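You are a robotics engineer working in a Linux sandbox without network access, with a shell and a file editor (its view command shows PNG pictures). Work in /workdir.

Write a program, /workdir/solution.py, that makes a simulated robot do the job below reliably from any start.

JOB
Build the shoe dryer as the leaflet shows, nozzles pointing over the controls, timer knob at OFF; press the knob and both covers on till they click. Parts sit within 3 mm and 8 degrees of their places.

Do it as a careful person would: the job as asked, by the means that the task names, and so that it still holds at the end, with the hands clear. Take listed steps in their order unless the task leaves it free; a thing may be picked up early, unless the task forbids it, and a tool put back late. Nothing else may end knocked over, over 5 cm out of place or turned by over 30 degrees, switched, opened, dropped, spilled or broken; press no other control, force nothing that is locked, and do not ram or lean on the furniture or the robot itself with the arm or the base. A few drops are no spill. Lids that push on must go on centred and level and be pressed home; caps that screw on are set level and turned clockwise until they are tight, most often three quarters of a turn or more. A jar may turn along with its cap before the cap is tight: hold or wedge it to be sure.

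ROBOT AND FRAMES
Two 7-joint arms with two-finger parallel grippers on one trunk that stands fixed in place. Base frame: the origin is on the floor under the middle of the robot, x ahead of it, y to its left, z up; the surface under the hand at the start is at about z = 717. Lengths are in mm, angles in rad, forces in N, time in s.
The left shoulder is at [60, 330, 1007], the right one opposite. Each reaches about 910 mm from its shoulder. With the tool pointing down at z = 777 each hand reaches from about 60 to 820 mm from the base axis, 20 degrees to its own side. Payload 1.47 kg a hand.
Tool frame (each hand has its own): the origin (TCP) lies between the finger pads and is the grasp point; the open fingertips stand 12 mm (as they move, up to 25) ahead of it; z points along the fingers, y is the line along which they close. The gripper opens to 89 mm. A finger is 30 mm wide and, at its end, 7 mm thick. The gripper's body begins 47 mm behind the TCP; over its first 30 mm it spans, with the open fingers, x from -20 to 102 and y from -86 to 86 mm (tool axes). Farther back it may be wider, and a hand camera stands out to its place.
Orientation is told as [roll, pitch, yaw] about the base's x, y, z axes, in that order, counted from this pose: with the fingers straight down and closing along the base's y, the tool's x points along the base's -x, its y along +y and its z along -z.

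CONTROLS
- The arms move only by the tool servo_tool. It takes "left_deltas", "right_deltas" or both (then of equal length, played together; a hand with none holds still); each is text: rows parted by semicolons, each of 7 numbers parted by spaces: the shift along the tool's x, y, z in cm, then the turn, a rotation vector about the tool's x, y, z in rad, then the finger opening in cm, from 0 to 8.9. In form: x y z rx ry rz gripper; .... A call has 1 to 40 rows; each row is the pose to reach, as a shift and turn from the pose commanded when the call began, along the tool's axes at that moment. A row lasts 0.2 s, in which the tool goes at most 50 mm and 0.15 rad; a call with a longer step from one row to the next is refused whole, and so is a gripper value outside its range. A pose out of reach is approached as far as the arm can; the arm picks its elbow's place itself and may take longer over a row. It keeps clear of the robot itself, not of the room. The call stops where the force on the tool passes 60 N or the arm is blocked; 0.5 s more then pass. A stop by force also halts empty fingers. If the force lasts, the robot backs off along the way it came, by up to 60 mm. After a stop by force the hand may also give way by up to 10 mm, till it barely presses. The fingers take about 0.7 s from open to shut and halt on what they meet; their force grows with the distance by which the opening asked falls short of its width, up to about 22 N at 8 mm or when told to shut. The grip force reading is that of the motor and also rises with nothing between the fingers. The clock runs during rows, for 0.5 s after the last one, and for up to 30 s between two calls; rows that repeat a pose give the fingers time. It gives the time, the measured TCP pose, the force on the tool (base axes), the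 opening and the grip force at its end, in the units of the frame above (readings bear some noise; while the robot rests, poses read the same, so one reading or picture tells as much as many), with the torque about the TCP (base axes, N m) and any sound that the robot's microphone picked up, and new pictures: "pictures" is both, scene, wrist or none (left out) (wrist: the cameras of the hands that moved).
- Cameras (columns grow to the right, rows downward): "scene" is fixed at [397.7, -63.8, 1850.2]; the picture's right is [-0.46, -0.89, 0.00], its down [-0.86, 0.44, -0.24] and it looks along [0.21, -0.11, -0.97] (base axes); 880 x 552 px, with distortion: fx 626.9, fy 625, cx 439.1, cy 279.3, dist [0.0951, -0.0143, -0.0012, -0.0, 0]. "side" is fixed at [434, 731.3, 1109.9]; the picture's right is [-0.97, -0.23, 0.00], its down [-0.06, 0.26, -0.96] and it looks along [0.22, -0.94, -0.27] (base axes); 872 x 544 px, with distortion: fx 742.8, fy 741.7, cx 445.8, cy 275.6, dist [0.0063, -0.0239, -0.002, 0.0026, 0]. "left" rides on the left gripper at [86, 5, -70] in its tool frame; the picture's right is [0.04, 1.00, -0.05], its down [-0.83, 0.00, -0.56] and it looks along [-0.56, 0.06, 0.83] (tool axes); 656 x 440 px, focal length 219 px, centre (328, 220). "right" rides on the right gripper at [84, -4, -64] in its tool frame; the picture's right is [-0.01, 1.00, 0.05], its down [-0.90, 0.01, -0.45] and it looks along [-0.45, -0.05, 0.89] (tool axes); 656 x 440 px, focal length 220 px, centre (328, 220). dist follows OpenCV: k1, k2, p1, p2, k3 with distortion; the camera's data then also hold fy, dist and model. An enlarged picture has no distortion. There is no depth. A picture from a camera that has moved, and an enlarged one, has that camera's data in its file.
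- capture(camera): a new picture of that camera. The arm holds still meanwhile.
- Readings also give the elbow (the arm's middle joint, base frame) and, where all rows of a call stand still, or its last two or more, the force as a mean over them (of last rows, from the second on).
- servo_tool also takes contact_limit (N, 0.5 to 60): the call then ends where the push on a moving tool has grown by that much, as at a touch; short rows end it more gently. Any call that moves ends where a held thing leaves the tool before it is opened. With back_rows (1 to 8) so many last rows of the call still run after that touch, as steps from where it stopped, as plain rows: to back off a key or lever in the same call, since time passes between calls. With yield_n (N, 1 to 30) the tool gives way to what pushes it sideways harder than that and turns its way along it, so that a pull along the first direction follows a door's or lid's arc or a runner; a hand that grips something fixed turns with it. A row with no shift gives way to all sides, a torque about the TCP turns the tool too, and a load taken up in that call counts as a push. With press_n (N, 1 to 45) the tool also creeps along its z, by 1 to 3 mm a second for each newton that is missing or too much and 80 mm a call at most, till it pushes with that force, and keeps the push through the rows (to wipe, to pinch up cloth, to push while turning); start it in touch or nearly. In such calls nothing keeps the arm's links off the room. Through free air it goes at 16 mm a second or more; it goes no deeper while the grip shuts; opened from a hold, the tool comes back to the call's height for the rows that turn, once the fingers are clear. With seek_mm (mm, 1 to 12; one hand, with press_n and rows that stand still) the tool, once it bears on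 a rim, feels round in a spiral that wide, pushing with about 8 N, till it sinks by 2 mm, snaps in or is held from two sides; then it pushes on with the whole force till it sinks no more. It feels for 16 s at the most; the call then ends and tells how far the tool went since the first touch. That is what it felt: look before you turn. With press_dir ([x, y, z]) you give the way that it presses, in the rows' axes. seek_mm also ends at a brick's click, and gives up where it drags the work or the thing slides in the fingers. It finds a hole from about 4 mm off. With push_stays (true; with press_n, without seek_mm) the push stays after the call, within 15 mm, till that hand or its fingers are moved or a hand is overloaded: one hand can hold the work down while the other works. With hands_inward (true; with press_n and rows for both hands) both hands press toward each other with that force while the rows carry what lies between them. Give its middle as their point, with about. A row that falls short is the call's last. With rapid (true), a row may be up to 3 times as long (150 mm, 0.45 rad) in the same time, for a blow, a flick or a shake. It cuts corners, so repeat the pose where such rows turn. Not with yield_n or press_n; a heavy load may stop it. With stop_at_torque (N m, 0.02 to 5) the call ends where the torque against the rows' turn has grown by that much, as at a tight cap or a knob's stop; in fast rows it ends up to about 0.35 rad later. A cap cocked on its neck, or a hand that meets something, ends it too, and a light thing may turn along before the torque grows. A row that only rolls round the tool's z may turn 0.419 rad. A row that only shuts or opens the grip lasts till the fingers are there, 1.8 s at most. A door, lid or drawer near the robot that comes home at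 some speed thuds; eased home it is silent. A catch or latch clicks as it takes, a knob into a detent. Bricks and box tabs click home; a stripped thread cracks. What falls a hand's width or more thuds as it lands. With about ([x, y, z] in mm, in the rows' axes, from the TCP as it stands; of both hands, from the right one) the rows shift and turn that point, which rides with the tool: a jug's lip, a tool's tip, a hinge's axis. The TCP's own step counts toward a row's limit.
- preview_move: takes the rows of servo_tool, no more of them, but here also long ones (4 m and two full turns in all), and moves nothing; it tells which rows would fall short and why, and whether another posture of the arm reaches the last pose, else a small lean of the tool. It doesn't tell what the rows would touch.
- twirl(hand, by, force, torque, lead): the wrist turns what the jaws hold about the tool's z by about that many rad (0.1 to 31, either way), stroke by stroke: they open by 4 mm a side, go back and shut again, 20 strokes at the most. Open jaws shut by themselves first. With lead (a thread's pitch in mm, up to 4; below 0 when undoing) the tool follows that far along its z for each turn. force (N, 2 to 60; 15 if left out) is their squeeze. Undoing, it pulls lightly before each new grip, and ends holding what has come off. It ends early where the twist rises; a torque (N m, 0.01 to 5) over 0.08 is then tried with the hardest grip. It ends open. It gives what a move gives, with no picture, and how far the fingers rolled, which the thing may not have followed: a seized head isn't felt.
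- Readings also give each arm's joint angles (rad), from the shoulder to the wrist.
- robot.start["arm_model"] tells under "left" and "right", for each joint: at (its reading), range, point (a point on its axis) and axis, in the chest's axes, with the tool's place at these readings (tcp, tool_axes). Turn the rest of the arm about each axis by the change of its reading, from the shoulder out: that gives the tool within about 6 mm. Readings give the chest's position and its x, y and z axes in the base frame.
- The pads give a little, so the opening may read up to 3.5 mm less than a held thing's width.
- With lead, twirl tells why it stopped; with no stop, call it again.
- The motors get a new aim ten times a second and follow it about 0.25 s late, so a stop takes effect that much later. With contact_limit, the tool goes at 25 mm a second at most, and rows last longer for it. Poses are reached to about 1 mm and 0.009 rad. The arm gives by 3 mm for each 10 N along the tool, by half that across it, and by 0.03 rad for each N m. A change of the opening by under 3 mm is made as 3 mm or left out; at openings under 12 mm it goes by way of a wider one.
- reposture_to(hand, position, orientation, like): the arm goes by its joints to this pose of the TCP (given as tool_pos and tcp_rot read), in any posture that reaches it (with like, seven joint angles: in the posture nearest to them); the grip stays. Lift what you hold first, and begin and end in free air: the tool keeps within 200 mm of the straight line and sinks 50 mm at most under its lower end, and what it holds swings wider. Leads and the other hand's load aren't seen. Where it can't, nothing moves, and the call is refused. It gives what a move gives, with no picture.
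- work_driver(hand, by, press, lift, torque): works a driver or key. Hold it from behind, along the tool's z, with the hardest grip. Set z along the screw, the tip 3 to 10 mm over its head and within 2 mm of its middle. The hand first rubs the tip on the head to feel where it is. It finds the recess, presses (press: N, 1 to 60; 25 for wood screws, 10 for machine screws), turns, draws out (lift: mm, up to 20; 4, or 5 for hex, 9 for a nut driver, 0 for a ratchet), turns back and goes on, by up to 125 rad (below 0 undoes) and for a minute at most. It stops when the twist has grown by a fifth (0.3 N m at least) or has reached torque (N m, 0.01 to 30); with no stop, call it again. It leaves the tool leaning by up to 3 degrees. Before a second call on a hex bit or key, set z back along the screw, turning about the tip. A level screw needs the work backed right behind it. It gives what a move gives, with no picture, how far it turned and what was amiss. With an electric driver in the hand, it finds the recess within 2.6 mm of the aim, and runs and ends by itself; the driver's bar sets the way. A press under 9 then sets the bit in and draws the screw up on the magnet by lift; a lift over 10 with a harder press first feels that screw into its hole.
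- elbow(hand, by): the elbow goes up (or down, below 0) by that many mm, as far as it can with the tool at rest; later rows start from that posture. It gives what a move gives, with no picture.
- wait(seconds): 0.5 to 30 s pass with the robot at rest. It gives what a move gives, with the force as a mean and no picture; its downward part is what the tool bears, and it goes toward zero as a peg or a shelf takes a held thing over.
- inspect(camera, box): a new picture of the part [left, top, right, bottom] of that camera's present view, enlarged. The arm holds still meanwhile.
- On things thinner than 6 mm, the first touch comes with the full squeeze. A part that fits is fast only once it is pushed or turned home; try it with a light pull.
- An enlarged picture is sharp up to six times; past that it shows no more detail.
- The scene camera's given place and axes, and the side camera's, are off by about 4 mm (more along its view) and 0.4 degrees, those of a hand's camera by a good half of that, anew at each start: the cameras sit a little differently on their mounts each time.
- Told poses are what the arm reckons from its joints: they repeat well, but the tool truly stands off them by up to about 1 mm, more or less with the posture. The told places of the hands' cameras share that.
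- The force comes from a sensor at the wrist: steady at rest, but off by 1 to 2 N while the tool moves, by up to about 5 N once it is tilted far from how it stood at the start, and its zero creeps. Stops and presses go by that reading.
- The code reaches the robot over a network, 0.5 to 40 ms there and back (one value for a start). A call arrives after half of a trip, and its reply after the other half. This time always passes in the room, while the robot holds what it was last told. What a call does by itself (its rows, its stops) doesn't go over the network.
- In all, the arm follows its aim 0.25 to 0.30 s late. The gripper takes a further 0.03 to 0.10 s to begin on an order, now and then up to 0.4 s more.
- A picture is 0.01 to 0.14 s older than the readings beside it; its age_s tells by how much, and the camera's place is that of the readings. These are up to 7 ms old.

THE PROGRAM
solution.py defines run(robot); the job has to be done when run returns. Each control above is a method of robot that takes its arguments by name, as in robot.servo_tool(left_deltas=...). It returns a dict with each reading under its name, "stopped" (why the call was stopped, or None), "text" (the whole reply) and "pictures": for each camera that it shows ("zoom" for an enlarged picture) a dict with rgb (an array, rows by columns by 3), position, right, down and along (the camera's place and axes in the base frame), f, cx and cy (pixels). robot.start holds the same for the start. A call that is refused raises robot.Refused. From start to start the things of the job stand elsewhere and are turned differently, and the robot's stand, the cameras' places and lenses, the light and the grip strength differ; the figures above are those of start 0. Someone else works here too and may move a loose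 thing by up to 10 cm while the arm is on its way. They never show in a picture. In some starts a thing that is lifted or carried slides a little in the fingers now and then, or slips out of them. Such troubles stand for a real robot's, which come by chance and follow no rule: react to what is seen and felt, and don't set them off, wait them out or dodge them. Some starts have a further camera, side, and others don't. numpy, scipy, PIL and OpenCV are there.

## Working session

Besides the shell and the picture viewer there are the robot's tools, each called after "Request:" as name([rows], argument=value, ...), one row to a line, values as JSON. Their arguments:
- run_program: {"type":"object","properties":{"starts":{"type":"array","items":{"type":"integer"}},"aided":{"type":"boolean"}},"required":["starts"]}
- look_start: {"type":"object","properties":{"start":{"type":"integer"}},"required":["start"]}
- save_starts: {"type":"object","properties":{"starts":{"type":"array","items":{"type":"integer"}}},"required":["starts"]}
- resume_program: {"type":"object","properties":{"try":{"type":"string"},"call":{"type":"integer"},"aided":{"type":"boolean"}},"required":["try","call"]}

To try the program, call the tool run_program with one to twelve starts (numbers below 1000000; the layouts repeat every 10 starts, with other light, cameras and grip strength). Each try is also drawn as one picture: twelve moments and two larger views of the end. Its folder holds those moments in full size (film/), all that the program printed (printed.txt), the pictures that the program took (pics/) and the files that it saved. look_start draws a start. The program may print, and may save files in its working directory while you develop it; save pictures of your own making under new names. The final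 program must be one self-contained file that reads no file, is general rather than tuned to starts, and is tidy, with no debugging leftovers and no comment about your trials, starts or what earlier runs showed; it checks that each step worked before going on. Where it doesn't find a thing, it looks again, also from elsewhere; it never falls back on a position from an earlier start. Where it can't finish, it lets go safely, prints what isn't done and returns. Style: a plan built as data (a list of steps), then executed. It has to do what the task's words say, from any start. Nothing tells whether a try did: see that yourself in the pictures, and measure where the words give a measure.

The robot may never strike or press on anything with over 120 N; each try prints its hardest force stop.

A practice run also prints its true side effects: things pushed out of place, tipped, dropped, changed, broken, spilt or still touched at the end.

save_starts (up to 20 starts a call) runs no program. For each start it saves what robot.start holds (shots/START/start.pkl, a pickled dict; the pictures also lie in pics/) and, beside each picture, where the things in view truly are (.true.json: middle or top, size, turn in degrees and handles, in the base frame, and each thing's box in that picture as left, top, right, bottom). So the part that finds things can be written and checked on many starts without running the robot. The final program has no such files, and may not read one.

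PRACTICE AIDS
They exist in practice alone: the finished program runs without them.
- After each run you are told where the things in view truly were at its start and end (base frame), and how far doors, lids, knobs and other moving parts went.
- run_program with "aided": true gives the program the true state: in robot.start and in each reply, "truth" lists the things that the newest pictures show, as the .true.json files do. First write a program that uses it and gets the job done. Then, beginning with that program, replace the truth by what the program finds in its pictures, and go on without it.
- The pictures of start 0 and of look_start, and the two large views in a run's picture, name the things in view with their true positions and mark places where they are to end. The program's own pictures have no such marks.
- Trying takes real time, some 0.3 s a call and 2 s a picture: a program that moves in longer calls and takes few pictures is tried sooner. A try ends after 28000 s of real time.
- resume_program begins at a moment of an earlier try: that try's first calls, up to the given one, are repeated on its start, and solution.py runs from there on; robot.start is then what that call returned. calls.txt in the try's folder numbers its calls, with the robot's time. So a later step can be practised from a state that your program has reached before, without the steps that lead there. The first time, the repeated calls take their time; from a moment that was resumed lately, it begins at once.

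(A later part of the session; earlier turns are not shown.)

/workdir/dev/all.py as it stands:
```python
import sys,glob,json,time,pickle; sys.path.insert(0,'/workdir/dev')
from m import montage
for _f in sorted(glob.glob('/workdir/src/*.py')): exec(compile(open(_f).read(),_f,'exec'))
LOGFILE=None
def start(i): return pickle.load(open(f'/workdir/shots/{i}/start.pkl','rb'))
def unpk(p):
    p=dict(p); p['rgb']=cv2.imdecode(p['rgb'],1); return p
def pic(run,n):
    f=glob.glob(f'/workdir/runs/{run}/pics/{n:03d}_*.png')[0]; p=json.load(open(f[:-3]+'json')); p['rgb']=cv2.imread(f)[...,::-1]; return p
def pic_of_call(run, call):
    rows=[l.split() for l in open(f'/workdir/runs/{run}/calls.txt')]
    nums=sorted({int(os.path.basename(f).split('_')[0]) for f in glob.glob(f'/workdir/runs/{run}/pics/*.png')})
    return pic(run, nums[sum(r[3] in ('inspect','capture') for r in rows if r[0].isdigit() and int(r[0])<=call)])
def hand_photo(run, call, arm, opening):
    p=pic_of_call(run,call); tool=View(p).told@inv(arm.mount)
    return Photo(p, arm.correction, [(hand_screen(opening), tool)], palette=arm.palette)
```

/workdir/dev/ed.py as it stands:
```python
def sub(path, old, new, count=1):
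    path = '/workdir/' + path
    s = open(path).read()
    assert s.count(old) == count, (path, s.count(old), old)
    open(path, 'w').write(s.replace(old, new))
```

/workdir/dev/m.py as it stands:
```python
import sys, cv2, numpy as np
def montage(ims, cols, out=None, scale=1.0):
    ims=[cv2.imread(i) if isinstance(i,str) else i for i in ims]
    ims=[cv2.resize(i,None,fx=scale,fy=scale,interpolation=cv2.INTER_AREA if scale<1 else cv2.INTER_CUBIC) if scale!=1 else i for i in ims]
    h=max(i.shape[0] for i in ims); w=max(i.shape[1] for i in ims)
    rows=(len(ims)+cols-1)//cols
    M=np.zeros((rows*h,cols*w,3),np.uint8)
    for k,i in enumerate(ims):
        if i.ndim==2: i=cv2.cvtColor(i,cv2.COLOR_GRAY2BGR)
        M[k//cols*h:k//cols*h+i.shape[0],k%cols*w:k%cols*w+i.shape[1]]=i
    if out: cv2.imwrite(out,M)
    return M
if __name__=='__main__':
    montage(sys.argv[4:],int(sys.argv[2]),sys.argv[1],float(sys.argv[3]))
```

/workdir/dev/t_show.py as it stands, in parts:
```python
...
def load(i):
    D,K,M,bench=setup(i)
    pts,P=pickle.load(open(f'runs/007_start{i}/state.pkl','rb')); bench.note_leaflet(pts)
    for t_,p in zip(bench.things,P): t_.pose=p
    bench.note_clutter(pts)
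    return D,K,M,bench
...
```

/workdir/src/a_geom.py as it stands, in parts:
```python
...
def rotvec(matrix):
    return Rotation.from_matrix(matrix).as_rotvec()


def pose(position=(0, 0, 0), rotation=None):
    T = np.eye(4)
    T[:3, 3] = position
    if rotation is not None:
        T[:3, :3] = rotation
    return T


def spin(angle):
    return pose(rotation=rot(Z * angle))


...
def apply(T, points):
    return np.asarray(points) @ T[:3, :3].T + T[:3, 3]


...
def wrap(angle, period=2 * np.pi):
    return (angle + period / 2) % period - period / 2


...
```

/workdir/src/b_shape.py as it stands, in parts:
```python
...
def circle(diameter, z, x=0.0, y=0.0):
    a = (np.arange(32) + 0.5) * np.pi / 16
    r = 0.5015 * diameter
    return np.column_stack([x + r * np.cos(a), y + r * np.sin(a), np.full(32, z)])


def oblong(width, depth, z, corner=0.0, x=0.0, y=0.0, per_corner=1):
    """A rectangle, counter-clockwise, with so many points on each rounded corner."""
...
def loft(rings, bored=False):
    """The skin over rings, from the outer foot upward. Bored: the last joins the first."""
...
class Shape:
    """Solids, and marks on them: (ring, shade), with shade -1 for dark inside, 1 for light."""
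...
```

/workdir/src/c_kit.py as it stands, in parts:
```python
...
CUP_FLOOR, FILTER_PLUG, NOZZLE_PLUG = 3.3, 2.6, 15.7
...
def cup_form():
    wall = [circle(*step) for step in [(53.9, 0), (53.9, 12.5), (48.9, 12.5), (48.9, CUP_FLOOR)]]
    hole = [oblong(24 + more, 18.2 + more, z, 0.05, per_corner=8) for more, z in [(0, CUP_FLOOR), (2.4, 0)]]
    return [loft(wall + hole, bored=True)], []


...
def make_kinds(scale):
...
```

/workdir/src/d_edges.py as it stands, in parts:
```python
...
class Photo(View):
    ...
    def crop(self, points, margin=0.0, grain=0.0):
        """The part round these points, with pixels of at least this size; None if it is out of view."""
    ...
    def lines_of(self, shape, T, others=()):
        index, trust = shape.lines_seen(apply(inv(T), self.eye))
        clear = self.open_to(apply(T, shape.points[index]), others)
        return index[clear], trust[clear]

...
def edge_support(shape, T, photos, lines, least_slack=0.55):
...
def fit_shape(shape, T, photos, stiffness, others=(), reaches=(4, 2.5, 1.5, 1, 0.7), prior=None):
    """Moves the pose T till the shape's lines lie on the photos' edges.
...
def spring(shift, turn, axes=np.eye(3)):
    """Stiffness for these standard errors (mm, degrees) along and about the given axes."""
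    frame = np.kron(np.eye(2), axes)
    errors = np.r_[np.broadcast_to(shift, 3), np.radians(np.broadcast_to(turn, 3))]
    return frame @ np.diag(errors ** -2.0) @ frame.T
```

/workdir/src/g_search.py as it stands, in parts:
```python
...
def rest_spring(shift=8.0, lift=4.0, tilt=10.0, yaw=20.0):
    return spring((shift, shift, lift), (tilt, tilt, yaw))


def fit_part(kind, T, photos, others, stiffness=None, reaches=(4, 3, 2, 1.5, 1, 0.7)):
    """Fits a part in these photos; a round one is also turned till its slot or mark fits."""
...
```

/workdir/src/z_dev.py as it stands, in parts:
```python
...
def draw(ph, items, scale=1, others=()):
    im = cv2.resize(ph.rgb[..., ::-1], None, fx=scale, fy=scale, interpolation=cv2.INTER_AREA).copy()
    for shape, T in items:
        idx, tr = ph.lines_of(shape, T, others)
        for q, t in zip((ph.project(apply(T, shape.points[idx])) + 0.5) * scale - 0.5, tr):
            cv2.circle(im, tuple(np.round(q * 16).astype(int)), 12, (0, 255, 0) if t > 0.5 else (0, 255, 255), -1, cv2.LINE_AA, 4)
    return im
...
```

```bash
cd /workdir && cat > dev/cup_fit.py <<'EOF'
exec(open('/workdir/dev/all.py').read())
data=pickle.load(open('/workdir/dev/cups.pkl','rb'))
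sel=[d for d in data if d[0]=='031_start237' and d[1] in (458,463,471)]+[data[k] for k in (5,70,150)]
ims=[]
for R,c,s,ph,T,sup in sel:
    kind=make_kinds(s)['drip cup']
    cr=ph.crop(apply(T,oblong(28,28,2)),2); k=430/cr.size[0]
    cr.rgb=np.clip(255*(cr.rgb/255.)**0.55,1,255).astype(np.uint8)
    ims.append(draw(cr,[(kind.shape,T)],k)); print(R,c,sup)
montage(ims,3,'/workdir/v/a.png',1)
EOF
python3 dev/cup_fit.py
```

```text
031_start237 458 0.8587769736937546
031_start237 463 0.84620783999355
031_start237 471 0.8501373925001352
024_start110 443 0.9534273086051973
024_start118 481 0.8964322080056805
028_start221 402 0.9365936930818783
```

View /workdir/v/a.png

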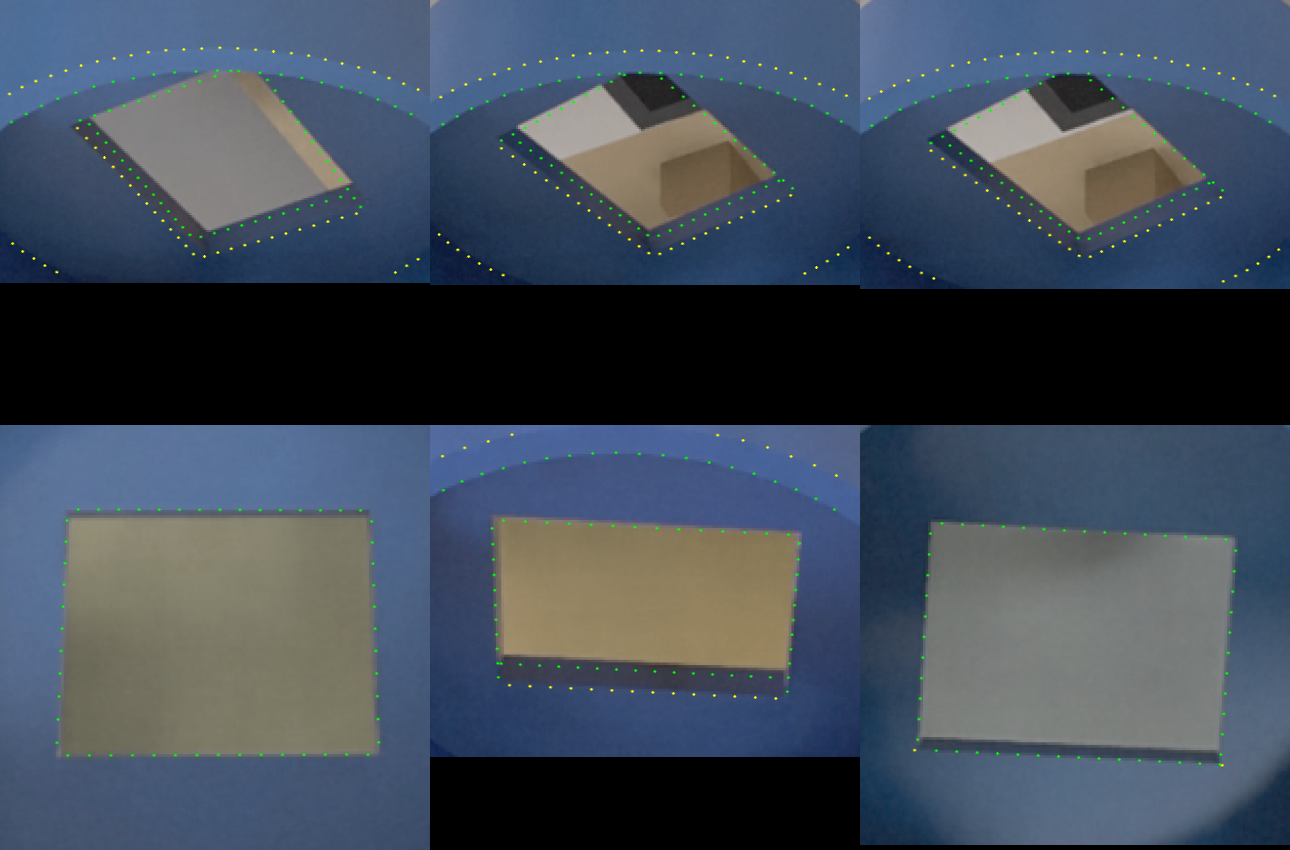

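```bash
cd /workdir && cat > dev/cup_opt.py <<'EOF'
exec(open('/workdir/dev/all.py').read())
data=pickle.load(open('/workdir/dev/cups.pkl','rb'))[::6]
def form(w,d,h,ch,D=53.9,Di=48.9,H=12.5):
    wall = [circle(*step) for step in [(D, 0), (D, H), (Di, H), (Di, h)]]
    hole = [oblong(w + more, d + more, z, 0.05, per_corner=8) for more, z in [(0, h), (ch, 0)]]
    return loft(wall + hole, bored=True)
def score(p):
    v,f=form(*p); S={}; out=[]
    for R,c,s,ph,T,sup in data:
        sh=S.setdefault(s,Shape([(v*s,f)]))
        fit=fit_shape(sh,T,[ph],rest_spring(),(),(1.5,1,.7))
        out.append((edge_support(sh,fit.pose,[ph],[ph.lines_of(sh,fit.pose)],0.3).support,fit.support))
    return np.mean(out,0)
p=np.array([24,18.2,3.3,2.4,53.9,48.9,12.5]); print(score(p))
p[3]=0; best=score(p); print(best)
np.set_printoptions(precision=3)
for it in range(2):
  for k in range(7):
    for s in (0.25,-0.25):
        while True:
            q=p.copy(); q[k]+=s; sc=score(q)
            if sc[0]>best[0]+0.0005: p,best=q,sc
            else: break
  print(p,best,flush=True)
EOF
timeout 570 python3 dev/cup_opt.py
```

```text
[0.85 0.91]
[0.88 0.93]
[24.25 18.45  2.8   0.   53.9  48.9  12.5 ] [0.901 0.931]
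[24.25 18.2   2.8   0.   53.9  48.9  12.5 ] [0.903 0.932]
```

```bash
cd /workdir && python3 - <<'EOF'
exec(open('/workdir/dev/ed.py').read())
sub('src/c_kit.py', '''(48.9, 12.5), (48.9, CUP_FLOOR)]]
    hole = [oblong(24 + more, 18.2 + more, z, 0.05, per_corner=8) for more, z in [(0, CUP_FLOOR), (2.4, 0)]]''',
'''(48.9, 12.5), (48.9, 2.9)]]
    hole = [oblong(24.2, 18.3, z, 0.05, per_corner=8) for z in (2.9, 0)]''')
EOF
cat > dev/cup_yaw.py <<'EOF'
exec(open('/workdir/dev/all.py').read())
data=pickle.load(open('/workdir/dev/cups.pkl','rb'))[3::7]
K={}; res={}
for R,c,s,ph,T,sup in data:
    if s not in K: K[s]=make_kinds(s)['drip cup']
    kind=K[s]; axes=ph.screens[0][1][:3,:3]
    true=fit_part(kind,T,[ph],[]); true=fit_part(kind,true.pose,[ph],[])
    for k,dlt in enumerate((0,3,-5,7,-9,12,-17,25,-45,90)):
        f=fit_part(kind,true.pose@spin(np.radians(dlt)),[ph],[],spring((3,1,3),(2,6,2),axes),(3,2,1.5,1,0.7))
        e=np.degrees(rotvec(true.pose[:3,:3].T@f.pose[:3,:3])[2])
        res.setdefault(dlt,[]).append((abs(wrap(e,180)),abs(e)>100,f.support))
for k,v in res.items():
    v=np.array(v); print(k,np.percentile(v[:,0],[50,80,95,100]),'flips',v[:,1].sum(),'support',np.percentile(v[:,2],[0,50,100]))
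EOF
time python3 dev/cup_yaw.py
```

```text
0 [0.01 0.01 0.03 0.17] flips 0.0 support [0.75 0.94 0.96]
3 [0.41 0.57 1.33 2.93] flips 0.0 support [0.72 0.93 0.96]
-5 [0.72 1.06 3.89 4.83] flips 0.0 support [0.73 0.93 0.96]
7 [1.78 3.3  5.78 7.17] flips 1.0 support [0.75 0.92 0.96]
-9 [1.28 6.33 7.53 9.1 ] flips 0.0 support [0.7  0.9  0.96]
12 [ 0.36  0.57  2.1  11.92] flips 38.0 support [0.72 0.93 0.96]
-17 [ 0.78  1.19  4.5  16.83] flips 0.0 support [0.74 0.93 0.96]
25 [ 0.89  1.46  4.78 24.96] flips 39.0 support [0.73 0.93 0.96]
-45 [ 0.12  0.17  0.39 45.05] flips 0.0 support [0.74 0.94 0.96]
90 [ 0.23  0.33  0.7  89.98] flips 39.0 support [0.73 0.94 0.96]
real	0m21.908s
user	0m21.762s
sys	0m0.288s
```

```bash
cd /workdir && ls && wc -l src/*.py && cat src/g_search.py
```

```text
__pycache__
bak
build.sh
dev
exp
pics
runs
shots
solution.py
src
start0
v
   139 src/a_geom.py
   154 src/b_shape.py
   208 src/c_kit.py
   165 src/d_edges.py
   273 src/e_arm.py
   232 src/f_scene.py
   284 src/g_search.py
   264 src/h_room.py
    43 src/i_steps.py
   413 src/j_plan.py
   290 src/k_eyes.py
   277 src/l_work.py
   111 src/z_dev.py
  2853 total


# ======================================================================================
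# Finding parts in a picture
# ======================================================================================

EDGE_DIRECTIONS = 8
CELL = 1.5      # grid of the search


class Palette:
    """Tells the kit's colours apart for one camera, judged by the white base and the wooden board."""

    def __init__(self, photos, deck, board):
        def usual(points):
            pixels = [(photo, photo.project(points[photo.open_to(points)]).astype(int)) for photo in photos]
            return np.median(np.vstack([photo.rgb[at[:, 1], at[:, 0]] for photo, at in pixels]), 0)

        spread = np.array(list(itertools.product(np.linspace(-0.9, 0.9, 40), np.linspace(-0.9, 0.9, 20), [0])))
        bare = apply(board.pose, spread * [*board.half, 0])
        self.white = usual(apply(deck.pose, spread * [*deck.half, 0]))
        self.wood = hues(usual(bare[deck.beyond(bare).max(1) > 25]), self.white)

    def masks(self, rgb):
        red, blue, light = hues(rgb, self.white)
        warmth = (red - blue) / (self.wood[0] - self.wood[1])
        masks = {"red": red > self.wood[0] + 0.2, "blue": blue - red > 0.5, "green": (red < -0.1) & (blue < -0.06)}
        dull = ~np.any(list(masks.values()), 0)
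        plain = dull & (warmth < 0.5)
        return masks | {"wood": (warmth > 0.5) & (red < self.wood[0] + 0.3), "grey": plain, "white": plain & (light > -0.25),
                        "black": dull & (light < self.wood[2] - np.where(plain, 0.2, 0.5))}


def from_above(photo, region, grain):
    """The picture as the same camera would take it looking straight down on this level region."""
    flat = copy.copy(photo)
    flat.pose = pose(photo.eye, region.pose[:3, :3] * [1, -1, -1])
    flat.f = (photo.eye[2] - region.z) / grain
    flat.size = 2 * np.ceil(region.half / grain).astype(int)
    flat.centre = flat.size / 2 - flat.local(region.pose[:3, 3])[:2] / grain
    before, after = (np.array([[v.f, 0, v.centre[0]], [0, v.f, v.centre[1]], [0, 0, 1]]) for v in (photo, flat))
    warp = after @ flat.pose[:3, :3].T @ photo.pose[:3, :3] @ inv(before)
    flat.rgb = cv2.warpPerspective(photo.rgb, warp, tuple(flat.size), borderMode=cv2.BORDER_REPLICATE)
    flat._blurred = {}
    return flat


def silhouette(view, shape, T):
    mask = np.zeros(view.size[::-1], np.uint8)
    triangles = apply(T, shape.triangles)
    for triangle in np.clip(view.project(triangles[(view.local(triangles)[..., 2] > 1).any(1)]), -2e4, 2e4):
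        cv2.fillConvexPoly(mask, triangle.round().astype(np.int32), 1)
    return mask.astype(bool)


def credit(bench, kind, fit, photo):
    """How far a find is to be believed: by its edges, its colour, how much of it shows, and earlier looks."""
    points = apply(fit.pose, kind.shape.skin[::2])
    showing = photo.open_to(points, bench.bodies())
    if kind.colour in ("grey", "black"):
        backdrops = [thing.body for thing in bench.known() if thing.kind.colour in ("grey", "black")]
        showing &= photo.open_to(2 * points - photo.eye, backdrops)
    if not showing.any():
        return 0.0
    at = photo.project(points[showing]).round().astype(int)
    coloured = photo.palette.masks(photo.blurred(0.8)[at[:, 1], at[:, 0]])[kind.colour].mean()
    refuted = sum(kind is other and length(points.mean(0) - place) < 20 for other, place in bench.phantoms)
    edges = fit.support - 0.5 * max(fit.support - fit.weakest - 0.12, 0)
    return (edges * min(1, coloured + 0.3) * min(1, showing.mean() + (0.35 if kind.grips else 0.7))
            - 0.08 * refuted - 0.05 * (not kind.lies_as_usual(fit.pose)))


def overlap(body, other):
    """The share of one body's skin that lies on or in the other."""
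    (shape, T), (other_shape, other_T) = body, other
    into = inv(other_T) @ T
    if length(apply(into, shape.middle) - other_shape.middle) > shape.radius + other_shape.radius:
        return 0.0
    depth, distance, normals = other_shape.probe(apply(into, shape.skin[::3]))
    alike = np.sum(shape.skin_normals[::3] @ into[:3, :3].T * normals, 1) > 0.5
    return np.mean((depth > 1.5) | (alike & (distance < 4)))


class Search:
    """Tries a kind's outlines all over a region of one picture."""

    def __init__(self, bench, photo, region):
        self.bench, self.region = bench, region
        fine = from_above(photo, region, CELL / 2)
        self.view = from_above(photo, region, CELL)
        self.view.centre, self.view.size = fine.centre / 2, fine.size // 2
        image = fine.blurred(0.8)
        masks = photo.palette.masks(image)
        hidden = ~photo.shows(photo.project(fine.on_level(np.indices(fine.size).T, region.z)))
        hidden |= ~fine.rgb.any(2)
        for screen in photo.screens + bench.screens:
            hidden |= silhouette(fine, *screen)
        for thing in bench.known():
            hidden |= silhouette(fine, *thing.body) & masks[thing.kind.colour]
        hidden = cv2.dilate(hidden.astype(np.uint8), disc(5)).astype(bool)
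        tones = np.log(image + 18) @ OPPONENT.T
        dx, dy = (cv2.Sobel(tones, -1, *order, scale=0.2) for order in ((1, 0), (0, 1)))
        angles = np.arange(EDGE_DIRECTIONS) * np.pi / EDGE_DIRECTIONS
        rises = [length(dy * np.float32(np.cos(a)) - dx * np.float32(np.sin(a))) for a in angles]
        self.edges = []
        for k, rise in enumerate(rises):
            strength = np.maximum(rise - 1.5 * rises[k - EDGE_DIRECTIONS // 2], 0) * ~hidden
            clearness = cv2.GaussianBlur(cv2.dilate(strength ** 2 / (strength ** 2 + 0.05 ** 2), disc(5)), (0, 0), 1)
            self.edges.append(clearness[::2, ::2])
        self.edges, self.hidden = np.array(self.edges), hidden[::2, ::2]
        self.masks = {colour: (mask & ~hidden)[::2, ::2].astype(np.float32) for colour, mask in masks.items()}

    def evidence(self, kind):
        """Maps of the edges in each direction and of the kind's colour; and one of where both are."""
        coloured = self.masks[kind.colour]
        layers = np.maximum([*(self.edges - 0.4 * self.edges.mean(0)), coloured], 0.45 * self.hidden).astype(np.float32)
        return np.pad(layers, ((0, 0), (0, 80), (0, 80))), self.edges.max(0) * cv2.dilate(coloured, disc(3))

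    def guesses(self, kind, rests):
        """Poses at which the kind may lie, the likeliest first."""
        shape, view, span = kind.shape, self.view, int(1.6 * kind.shape.radius / CELL)
        layers, lively = self.evidence(kind)
        cells = pixels_of(cv2.blur(lively, (span, span)) > min(0.05, 1.7 / span))
        spots = view.on_level(cells, self.region.z)
        found = []
        for rest in rests:
            height = apply(rest, shape.corners)[:, 2].max()
            patch = np.clip(7 * (view.eye[2] - self.region.z) / height, 25, 160)
            patches = np.unique(np.floor(spots[:, :2] / patch), axis=0, return_inverse=True)[1].ravel()
            for number in np.unique(patches):
                here, middle = cells[patches == number], spots[patches == number].mean(0)
                for yaw in self.yaws(kind, rest):
                    T = pose(middle) @ spin(yaw) @ rest
                    scores = self.scores(layers, shape, T, here - view.project(middle))
                    for _ in range(2):
                        best = scores.argmax()
                        found.append((scores[best], shifted(T, view.on_level(here[best], self.region.z) - middle)))
                        scores = scores * (length(here - here[best]) > 25 / CELL)
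        guesses, nearby = [], pixels_of(disc(9)) - 4
        for score, T in sorted(found, key=lambda item: -item[0])[:300]:
            T = self.bench.laid(shape, T, view.eye)
            rivals = [other for other in guesses if length(apply(other, shape.middle) - apply(T, shape.middle)) < 18]
            if score > 0.3 and len(rivals) < 3 and all(gap(T, other)[1] > 0.4 for other in rivals):
                guesses.append(T)
                middle = apply(T, shape.middle)
                best = nearby[self.scores(layers, shape, T, nearby).argmax()]
                yield shifted(T, view.on_level(view.project(middle) + best, middle[2]) - middle)

    def tumbles(self, kind):
        """Poses, any way up, in which the kind may lean on something where most is unexplained; the likeliest first."""
        shape, view, bench, found = kind.shape, self.view, self.bench, []
        layers, lively = self.evidence(kind)
        lively = cv2.GaussianBlur(lively, (0, 0), 0.4 * shape.radius / CELL, borderType=cv2.BORDER_CONSTANT)
        nearby = pixels_of(disc(1.1 * shape.radius / CELL))
        nearby -= nearby.max(0) // 2
        rolls = np.arange(0, 2 * np.pi, max(5 / shape.radius, 0.1))
        for _ in range(2):
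            if lively.max() < 2.5 / shape.radius:
                break
            peak = pixels_of(lively == lively.max())[0]
            cv2.circle(lively, peak.astype(int), int(shape.radius / CELL), 0, -1)
            floor = bench.deck.z if bench.deck.beyond(view.on_level(peak, bench.deck.z)).max() < 0 else bench.board.z
            toward = -view.rays(peak)
            for side in kind.sides():
                turns = rot(np.outer(rolls, toward)) @ rot(swing(side, toward))
                heights = floor + 3 - ((shape.corners - shape.middle) @ turns[:, 2].T).min(0)
                poses = [pose(view.on_level(peak, z) - R @ shape.middle, R) for R, z in zip(turns, heights)]
                outline = self.outline(shape, poses[0])
                for T, z in zip(poses, heights):
                    scores = self.scores(layers, shape, T, nearby, outline)
                    found.append((scores.max(), T, peak + nearby[scores.argmax()], z))
        guesses = []
        for score, T, pixel, z in sorted(found, key=lambda item: -item[0])[:300]:
            T = shifted(T, view.on_level(pixel, z) - apply(T, shape.middle))
            if score > 0.3 and all(np.dot(gap(T, other), (0.02, 1)) > 0.45 for other in guesses):
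                guesses.append(T)
                yield T

    def yaws(self, kind, rest):
        upright = abs(rest[2, 2]) > 0.99
        period = 2 * np.pi / (kind.turns if upright or "tube" in kind.name else 1)
        if not kind.grips:
            return heading(self.bench.board.pose[:, 0]) + np.array([0, np.pi / 2])
        reach = length(apply(rest, kind.shape.corners)[:, :2]).max()
        return np.linspace(0, period, int(np.ceil(period / max(6 / reach, 0.15) - 0.3)), endpoint=False)

    def outline(self, shape, T):
        index, trust = shape.lines_seen(apply(inv(T), self.view.eye))
        return index[np.searchsorted(np.cumsum(trust), np.linspace(0, 0.999, 70) * trust.sum())]

    def scores(self, layers, shape, T, shifts, outline=None):
        index = self.outline(shape, T) if outline is None else outline
        points = apply(T, np.vstack([shape.points[index], shape.skin[:30]]))
        pixels = self.view.project(points)
        along = self.view.project(points[:70] + shape.tangents[index] @ T[:3, :3].T) - pixels[:70]
        layer = np.r_[np.round(heading(along.T) * EDGE_DIRECTIONS / np.pi) % EDGE_DIRECTIONS, [EDGE_DIRECTIONS] * 30]
        steps = np.array([1, layers.shape[2]])
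        offsets = np.round(pixels + shifts[0]) @ steps + layer * layers[0].size
        values = layers.take(offsets.astype(int)[:, None] + (np.round(shifts - shifts[0]) @ steps).astype(int), mode="clip")
        return values[:70].mean(0) * np.minimum(values[70:].mean(0) + 0.2, 1)


def rest_spring(shift=8.0, lift=4.0, tilt=10.0, yaw=20.0):
    return spring((shift, shift, lift), (tilt, tilt, yaw))


def fit_part(kind, T, photos, others, stiffness=None, reaches=(4, 3, 2, 1.5, 1, 0.7)):
    """Fits a part in these photos; a round one is also turned till its slot or mark fits."""
    shape, stiffness = kind.shape, rest_spring() if stiffness is None else stiffness
    crops = [crop for photo in photos if (crop := photo.crop(apply(T, shape.corners), 12 + 2 * reaches[0], 0.2))]
    others = [(s, P) for s, P in others if length(apply(P, s.middle) - T[:3, 3]) < s.radius + 200]
    fit = fit_shape(shape, T, crops, stiffness, others, reaches)
    if kind.is_round and kind.turns < 24 and fit.support < 0.9:
        turns = np.arange(0, 2 * np.pi / kind.turns, min(0.2, 1.3 / kind.turns))
        supports = [marks_support(shape, fit.pose @ spin(angle), crops, others) for angle in turns]
        if max(supports) > supports[0] + 5:
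            best = fit.pose @ spin(turns[np.argmax(supports)])
            fit = max(fit, fit_shape(shape, best, crops, stiffness, others, (2, 1.5, 1, 0.7)), key=lambda f: f.support)
    return fit


def marks_support(shape, T, photos, others):
    """How much length of those lines of a round part that move as it turns lies on edges."""
    moving = np.abs(np.sum(unit(shape.points * [1, 1, 0]) * shape.tangents, 1)) > 0.2
    lines = [photo.lines_of(shape, T, others) for photo in photos]
    fit = edge_support(shape, T, photos, [(index[moving[index]], trust[moving[index]]) for index, trust in lines], 1.2)
    return fit.support * fit.seen * (fit.seen > 15)


def fit_from_around(kind, T, photos, others, stiffness, more_offsets=()):
    """Like fit_part, but also from starts a little aside, as one edge is easily taken for the next."""
    best = Fit(T, -1.0)
    for offset in sorted([*itertools.product((0, 3.5, -3.5), (0, 3.5, -3.5), [0]), *more_offsets], key=length):
        if best.support < 0.85:
            fit = fit_part(kind, shifted(T, offset), photos, others, stiffness)
            best = fit if fit.support > best.support + 0.02 else best
    return best


def fit_at_rest(bench, kind, T, photo, but=(), fitter=fit_part):
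    """One camera tells height and tilt poorly, so those of T are kept unless others fit clearly better."""
    others = bench.bodies(but)
    fit = fitter(kind, T, [photo], others, rest_spring(lift=0.2, tilt=0.3, yaw=20 if kind.grips else 1))
    if kind.grips and fit.support < 0.88:
        free = fit_part(kind, T, [photo], others)
        if free.support > fit.support + 0.05:
            sight = photo.eye - free.pose[:3, 3]
            fit, fit.pose = free, shifted(free.pose, sight * bench.sunk(kind.shape, free.pose) / sight[2])
    return fit


def fit_leaning(bench, kind, T, photo):
    """Fits a part that may lean on others."""
    fit = fit_part(kind, T, [photo], bench.bodies(), rest_spring(lift=8, tilt=20), (6, 4, 3, 2, 1.5, 1, 0.7))
    if fit.support < 0.5:
        return fit
    return fit_from_around(kind, bench.settled(kind.shape, fit.pose, photo.eye), [photo], bench.bodies(), rest_spring(lift=2))


def find_missing(bench, photo, region, things, least=0.0):
    """Looks in this region of the photo for those of the things whose place is not known."""
    search = None
    kinds = list(dict.fromkeys(thing.kind for thing in things))
    for unusual, kind in itertools.product((False, True), kinds):
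        missing = [thing for thing in things if thing.kind is kind and thing.pose is None]
        if not missing:
            continue
        search = search or Search(bench, photo, region)
        guesses = (T for T in search.guesses(kind, kind.rests[:None if unusual else len(kind.usual)])
                   if bench.has_room_for(kind, T))
        fits = [fit_at_rest(bench, kind, T, photo) for T in itertools.islice(guesses, 4 * len(missing) + 4)]
        if unusual:
            fits += [fit_at_rest(bench, kind, fit.pose, photo, fitter=fit_from_around) for fit in fits
                     if credit(bench, kind, fit, photo) > 0.4]
        credits = [credit(bench, kind, fit, photo) for fit in fits]
        if unusual and kind.grips and max(credits, default=0) < 0.75:
            leaning = [fit_leaning(bench, kind, T, photo) for T in itertools.islice(search.tumbles(kind), 12)]
            fits, credits = fits + leaning, credits + [credit(bench, kind, fit, photo) - 0.08 for fit in leaning]
        enough = max(least, 0.7 if not unusual else 0.55 if kind.grips else 0.63)
        for belief, fit in sorted(zip(credits, fits), key=lambda pair: (0.45 - pair[0]) * np.sqrt(pair[1].seen)):
            if belief > 0.45 and bench.has_room_for(kind, fit.pose) and (unusual or not missing or belief < 0.75): log('     found', kind.name, unusual, len(missing), belief, fit.support, fit.seen, show(fit.pose))  #DEV
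            if missing and belief > enough and bench.has_room_for(kind, fit.pose):
                thing, search = missing.pop(), None
                thing.pose, thing.doubtful = fit.pose, belief < 0.65
```

```bash
cd /workdir && cat src/e_arm.py && cat dev/cup_yaw.py
```

```text
# ======================================================================================
# The hand and the arm
# ======================================================================================

PAD_HALF_WIDTH, PAD_LENGTH = 15.0, 38.0
WIDE_OPEN = 88.0
ROW_SHIFT, ROW_TURN, MOST_ROWS = 36.0, 0.13, 40
GIVE = np.array([[0.53, 0, 0.3], [0, 0.6, 0], [0.3, 0, 0.88]])    # of the outstretched arm, in mm per N; x is outward


def fingertips(opening):
    """How far the fingertips stand ahead of the TCP; they swing on links 55 mm long."""
    return np.sqrt(55.0 ** 2 - (np.asarray(opening) / 2 - 9.0) ** 2) - 30.0


def finger_balls(opening):
    """Rows of x, y, z, radius that fill the fingers and their links, in the tool frame."""
    half, tip = opening / 2, fingertips(opening)
    balls = [(x, half + 3.3, tip - back, 3.3) for x in np.linspace(-12.3, 12.3, 6) for back in (3.2, 8, 14, 21, 28, 35)]
    balls += [(x, half + 8, tip - back, 5) for x in (-3.5, 3.5) for back in (13, 20, 27, 34)]
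    balls += [(x, half + 9.5, tip - 44, 8.5) for x in (-9, 0, 9)]
    balls += [(x, half / 2 + 14, tip - 57, 9) for x in (-8, 8)]
    balls += [(0, half + 22, tip - 58, 11), (0, 44 + 0.37 * opening, -37 - 0.3 * opening, 11)]
    return np.vstack([balls, np.array(balls) * [1, -1, 1, 1]])


PALM_BALLS = np.array([(x, y, -59, 14) for x in (-9, 9) for y in (-38, -19, 0, 19, 38)]
                      + [(0, y, -80, 27) for y in (-26, 0, 26)] + [(0, y, -110, 32) for y in (-20, 20)]
                      + [(-33, 0, z, 26) for z in (-92, -106)]
                      + [(0, 0, -145, 42), (0, 0, -180, 44), (0, 0, -215, 50), (0, 0, -255, 54)], float)


def hand_screen(opening):
    """The hand as its own camera sees it."""
    half, tip = opening / 2, fingertips(opening)
    solids = [box((-22, -51, -150), (22, 51, -46))]
    for side in (1, -1):
        for x, inner, outer, back, front in [(16.3, -0.3, 7.3, 40, -0.8), (9, 6, 14, 39, 7), (18, 0, 19, 52, 36),
                                             (12, 10, 43, 76, 44), (17, -10, 18, 76, 48)]:
            solids.append(box((-x, side * (half + inner), tip - back), (x, side * (half + outer), tip - front)))
    return Shape(solids, spacing=0)


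def lean_and_yaw(R):
    lean = swing(-Z, R[:, 2])
    return lean, heading((rot(-lean) @ R @ TOOL_DOWN)[:, 0])


def between(A, B, shares, extra_yaw=0.0):
    """Tool poses on the straight way from A to B; lean and yaw change evenly."""
    (lean_a, yaw_a), (lean_b, yaw_b) = lean_and_yaw(A[:3, :3]), lean_and_yaw(B[:3, :3])
    t = np.asarray(shares, float)[:, None]
    poses = np.tile(np.eye(4), (len(t), 1, 1))
    poses[:, :3, 3] = A[:3, 3] + t * (B[:3, 3] - A[:3, 3])
    yaws = yaw_a + t * (wrap(yaw_b - yaw_a) + extra_yaw)
    poses[:, :3, :3] = rot(lean_a + t * (lean_b - lean_a)) @ rot(yaws * Z) @ TOOL_DOWN
    return poses


def stroke(A, B, shift=ROW_SHIFT, turn=ROW_TURN, extra_yaw=0.0):
    """Poses from A (left out) to B in steps no longer than these, shorter at both ends."""
    probe = between(A, B, np.linspace(0, 1, 9), extra_yaw)
    distance, angle = 8 * np.max([gap(p, q) for p, q in zip(probe, probe[1:])], 0)
    count = int(np.ceil(max(distance / shift, angle / turn, 1e-6)))
    steps = np.r_[0.5, np.ones(count - 1), 0.5]
    return between(A, B, np.cumsum(steps) / count, extra_yaw)


class Arm:
    """One arm: what it can reach, the room it takes, and the calls that move it."""

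    def __init__(self, robot, side):
        self.robot, self.side = robot, side
        model = robot.start["arm_model"][side]
        points, axes = np.array(model["point"]), unit(model["axis"])
        tool_z = np.array(model["tool_axes"])[2]
        self.shoulder = points[1] + robot.start["chest position"]
        self.upper_arm, self.forearm = length(points[3] - points[1]), length(points[5] - points[3])
        self.forearm_kink = np.arccos(abs(axes[4] @ unit(points[5] - points[3])))
        self.tool_length = (model["tcp"] - points[5]) @ tool_z
        self.wrist_offset = length(np.cross(model["tcp"] - points[5], tool_z))
        self.swivel_sense, self.roll_sense = np.sign(axes[0] @ Z), np.sign(axes[6] @ Z)
        self.clicked, self.load, self.load_pose = False, None, None
        self.note(robot.start)
        self.aim, self.asked_opening, self.free_force = self.pose, WIDE_OPEN, self.force
        self.lens = View(robot.start["pictures"][side])
        self.mount = inv(self.pose) @ self.lens.told
        self.correction, self.palette = np.eye(4), None
        camera = apply(self.mount, [0, 0, -13])
        bracket = [(*(camera + t * ([28, 0, -125] - camera)), 11) for t in (0.35, 0.55, 0.75)]
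        self.palm = np.vstack([PALM_BALLS, [(*camera, 25)], bracket])
        outward = np.sign(self.shoulder[1])
        self.home = pose(self.shoulder + [240, 0, 10], rot(Z * (np.pi - 1.2 * outward)) @ TOOL_DOWN)

    def note(self, reply):
        side = self.side
        turn = Rotation.from_euler("xyz", reply[f"{side}_tcp_rot"]).as_matrix()
        self.pose = pose(reply[f"{side}_tool_pos"], turn @ TOOL_DOWN)
        self.opening = reply[f"{side}_opening"]
        self.force = np.array(reply[f"{side}_wrist_force"])
        self.joints = np.array(reply[f"{side}_joint angles"])
        self.elbow, self.time = np.array(reply[f"{side}_elbow"]), reply["time"]  #DEV
        self.clicked |= bool(re.search("heard:.*(snap|click)", reply["text"]))
        if self.load:
            self.load.pose = self.pose @ self.load_pose

    def hold(self, thing):
        """From now on the thing rides with the tool."""
        self.load, self.load_pose = thing, inv(self.pose) @ thing.pose

    # ---- reach

    def at_ease(self, azimuth):
        """An easy pose, high up and half stretched out this way."""
        return pose(self.shoulder + 420 * rot(Z * azimuth)[:, 0], rot(Z * (np.pi + azimuth)) @ TOOL_DOWN)

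    def posture(self, poses):
        """The elbow-up posture for each tool pose."""
        x, z, tcp = poses[:, :3, 0], poses[:, :3, 2], poses[:, :3, 3]
        flange = tcp - self.tool_length * z
        outward = unit((flange - self.shoulder) * [1, 1, 0])
        forearm = unit(outward - 0.3 * Z)
        full = self.upper_arm + self.forearm
        for _ in range(4):
            offset = unit(forearm - z * np.sum(forearm * z, 1, keepdims=True))
            wrist = flange - self.wrist_offset * offset
            line = wrist - self.shoulder
            span = np.clip(length(line), 100, full - 1)
            rise = np.arctan2(line[:, 2], length(line[:, :2]))
            slope = rise - np.arccos((span ** 2 + self.forearm ** 2 - self.upper_arm ** 2) / (2 * span * self.forearm))
            outward = unit(line * [1, 1, 0])
            forearm = outward * np.cos(slope - self.forearm_kink)[:, None] + Z * np.sin(slope - self.forearm_kink)[:, None]
        elbow = wrist - self.forearm * (outward * np.cos(slope)[:, None] + Z * np.sin(slope)[:, None])
        hinge = np.cross(offset, z)
        return {"wrist": wrist, "elbow": elbow, "hinge": hinge, "slack": full - length(line),
                "bend": np.arccos(np.clip(np.sum(forearm * z, 1), -1, 1)),
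                "twist": np.arccos(np.clip(np.sum(hinge * np.cross(Z, outward), 1), -1, 1)),
                "roll": np.arctan2(np.sum(x * hinge, 1), np.sum(x * offset, 1))}

    def strain(self, poses, leeway=0.0):
        """How awkward each pose is for the arm: 0 if easy, infinite if out of reach."""
        p = self.posture(poses)
        roll = np.abs(p["roll"])
        able = ((p["slack"] > 10 - 6 * leeway) & (p["slack"] < 420) & (roll < 2.5 + 0.2 * leeway)
                & (p["bend"] > np.maximum(0.3, 0.36 * p["twist"]) - 0.2 * leeway) & (p["bend"] < 2.3)
                & (p["twist"] < 1.7 + 0.3 * leeway))
        cost = (np.clip((45 - p["slack"]) / 35, 0, 1) ** 2 + np.clip((roll - 1.8) / 0.9, 0, 1) ** 2
                + np.clip((0.6 - p["bend"]) / 0.3, 0, 1) ** 2 + 0.3 * np.clip(p["twist"] - 0.7, 0, 1))
        return np.where(able, cost, np.inf)

    def balls(self, poses, openings):
        """Centres (pose by ball) and radii of balls that fill the hand, the forearm and the elbow."""
        sizes, which = np.unique(np.broadcast_to(openings, len(poses)), return_inverse=True)
        own = np.array([np.vstack([finger_balls(size), self.palm]) for size in sizes])[which]
        hand = np.einsum("nij,nbj->nbi", poses[:, :3, :3], own[..., :3]) + poses[:, None, :3, 3]
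        p = self.posture(poses)
        arm = [p["wrist"] + t * (p["elbow"] - p["wrist"]) + aside * p["hinge"]
               for t, aside in [(0, -35), (0, 35), (0.2, -35), (0.2, 35), (0.4, 0), (0.6, 0), (0.8, 0), (1, 0)]]
        return np.hstack([hand, np.stack(arm, 1)]), np.r_[own[0, :, 3], 52, 52, 52, 52, 60, 65, 75, 125]

    def screen(self):
        """The resting hand and forearm, as they block the sight from above."""
        (centres,), radii = self.balls(self.home[None], 30)
        hand, forearm = np.split(centres[:, None] + np.minimum(radii, 75)[:, None, None] * BALL, [-8])
        return Shape([hull(np.vstack(part)) for part in (hand[:-4], hand[-4:], forearm)], spacing=0), np.eye(4)

    # ---- moving

    def follow(self, poses, opening=None, **options):
        """Runs the tool through these poses. Gives the reason if the call was stopped."""
        if opening is not None:
            self.asked_opening = float(np.clip(opening, 0, WIDE_OPEN))
        if np.any(np.array(gap(self.aim, poses[0])) > (48, 0.145)):
            poses = [*stroke(self.aim, poses[0]), *poses[1:]]
        for first in range(0, len(poses), MOST_ROWS):
            batch = poses[first:first + MOST_ROWS]
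            steps = inv(self.aim) @ np.array(batch)
            rows = np.column_stack([steps[:, :3, 3] / 10, rotvec(steps[:, :3, :3]), [self.asked_opening / 10] * len(steps)])
            text = "; ".join(" ".join(f"{value:.4f}" for value in row) for row in rows)
            reply = self.robot.servo_tool(**{f"{self.side}_deltas": text}, **options)
            self.note(reply)
            log_move(self, batch, options, reply)  #DEV
            distance, angle = gap(batch[-1], self.pose)
            outward = rot(Z * heading(self.pose[:3, 3] - self.shoulder))
            given = outward @ GIVE @ outward.T @ self.force
            if "press_n" in options:
                self.aim = shifted(self.pose, -given)
            else:
                self.aim = self.pose if reply["stopped"] or distance > 3 + length(given) or angle > 0.05 else batch[-1]
            if self.load and ("left the tool" in str(reply["stopped"]) or self.opening < self.asked_opening + 1.5):
                self.load.pose, self.load = None, None
                raise Trouble("the part slipped out of the fingers")
            if reply["stopped"] or ((distance > 10 or angle > 0.08) and "press_n" not in options):
                return reply["stopped"] or "the tool fell short"
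        return None

    def glide(self, target, step=ROW_SHIFT, opening=None, **options):
        return self.follow(stroke(self.aim, target, step), opening, **options)

    def settle_at(self, target):
        """Goes to a pose close by and takes up the error that is left at the foot of the load."""
        for _ in range(3):
            aim = target @ inv(self.pose) @ self.aim
            self.follow([*stroke(self.aim, aim, 15, 0.06), aim])
            if length((self.pose - target)[:2] @ self.load_pose[:, 3]) < 0.6:
                break

    def push_down(self, force, slant=0.0, **options):
        """An arm that is aimed straight down also shoves outward as it gives; a slant inward makes up for that."""
        way = (unit(slant * unit((self.shoulder - self.aim[:3, 3]) * [1, 1, 0]) - Z) @ self.aim[:3, :3]).tolist()
        return self.follow([self.aim] * 4, press_n=force, press_dir=way, **options)

    def set_opening(self, opening):
        self.follow([self.aim], opening)

    def go_home_first(self):
        """Unwinds the wrist where it stands at the start, and goes to the resting pose."""
        unwound = pose(self.pose[:3, 3], rot(Z * (np.pi + heading(self.pose[:3, 3] - self.shoulder))) @ TOOL_DOWN)
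        short_way = wrap(lean_and_yaw(unwound[:3, :3])[1] - lean_and_yaw(self.pose[:3, :3])[1])
        laps = np.round((-self.roll_sense * self.joints[6] - short_way) / (2 * np.pi))
        self.follow(stroke(self.aim, unwound, extra_yaw=2 * np.pi * laps), 30)
        self.cruise(stroke(unwound, self.home))

    def cruise(self, poses, opening=None):
        """Follows a way through free air in short stages, so that the elbow never swings far out."""
        hinges = self.posture(np.array([self.aim, *poses]))["hinge"]
        swung = np.cumsum(np.maximum(length(np.diff(hinges, axis=0)), 0.05))
        for stage in np.split(np.array(poses), np.flatnonzero(np.diff(swung // 0.31)) + 1):
            self.straighten()
            if stop := self.follow(stage, opening):
                return stop
        return self.straighten()

    def straighten(self):
        """Brings the elbow back into the upright plane through the wrist, where the third joint reads zero."""
        if abs(self.joints[2]) < 0.18:
            return
        before = self.joints, self.pose, self.elbow_drift  #DEV
        like = self.joints.copy()
        like[0], like[2] = self.swivel_sense * heading(self.posture(self.pose[None])["wrist"][0] - self.shoulder), 0
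        angles = Rotation.from_matrix(self.aim[:3, :3] @ TOOL_DOWN).as_euler("xyz")
        with contextlib.suppress(self.robot.Refused):
            self.note(self.robot.reposture_to(hand=self.side, position=self.aim[:3, 3].tolist(), orientation=angles.tolist(),
                                              like=(like + 0.3 * (like - self.joints)).tolist()))
        log('reposture', self.side, before[0][2], self.joints[2], before[2], self.elbow_drift, gap(before[1], self.pose)[0], np.abs(self.joints - before[0]).max(), 't=%.1f' % self.time)  #DEV

    @property  #DEV
    def elbow_drift(self): return length(self.posture(self.pose[None])["elbow"][0] - self.elbow)  #DEV
  #DEV
    # ---- seeing

    def photo(self, points=None, margin=8.0):
        """A picture of the hand's camera, enlarged on these points if any."""
        self.lens.told = self.pose @ self.mount
        self.lens.correct(self.correction)
        picture = take_picture(self.robot, self.side, self.lens, points, margin)
        return Photo(picture, self.correction, [(hand_screen(self.opening), self.pose)], palette=self.palette)


def take_picture(robot, camera, lens, points=None, margin=0.0):
    if points is None:
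        return robot.capture(camera=camera)["pictures"][camera]
    pixels = lens.project(points)
    border = margin * lens.f / max(lens.local(points)[:, 2].mean(), 30)
    low = np.clip(pixels.min(0) - border, 0, lens.size)
    high = np.clip(pixels.max(0) + border, 0, lens.size)
    if (high - low).min() < 8 or ((high - low) / lens.size).max() > 0.85:
        return take_picture(robot, camera, lens)
    half = np.maximum(high - low, lens.size / 6) / 2
    middle = np.clip((low + high) / 2, half, lens.size - half)
    return robot.inspect(camera=camera, box=[int(v) for v in np.r_[middle - half, middle + half]])["pictures"]["zoom"]
exec(open('/workdir/dev/all.py').read())
data=pickle.load(open('/workdir/dev/cups.pkl','rb'))[3::7]
K={}; res={}
for R,c,s,ph,T,sup in data:
    if s not in K: K[s]=make_kinds(s)['drip cup']
    kind=K[s]; axes=ph.screens[0][1][:3,:3]
    true=fit_part(kind,T,[ph],[]); true=fit_part(kind,true.pose,[ph],[])
    for k,dlt in enumerate((0,3,-5,7,-9,12,-17,25,-45,90)):
        f=fit_part(kind,true.pose@spin(np.radians(dlt)),[ph],[],spring((3,1,3),(2,6,2),axes),(3,2,1.5,1,0.7))
        e=np.degrees(rotvec(true.pose[:3,:3].T@f.pose[:3,:3])[2])
        res.setdefault(dlt,[]).append((abs(wrap(e,180)),abs(e)>100,f.support))
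for k,v in res.items():
    v=np.array(v); print(k,np.percentile(v[:,0],[50,80,95,100]),'flips',v[:,1].sum(),'support',np.percentile(v[:,2],[0,50,100]))
```

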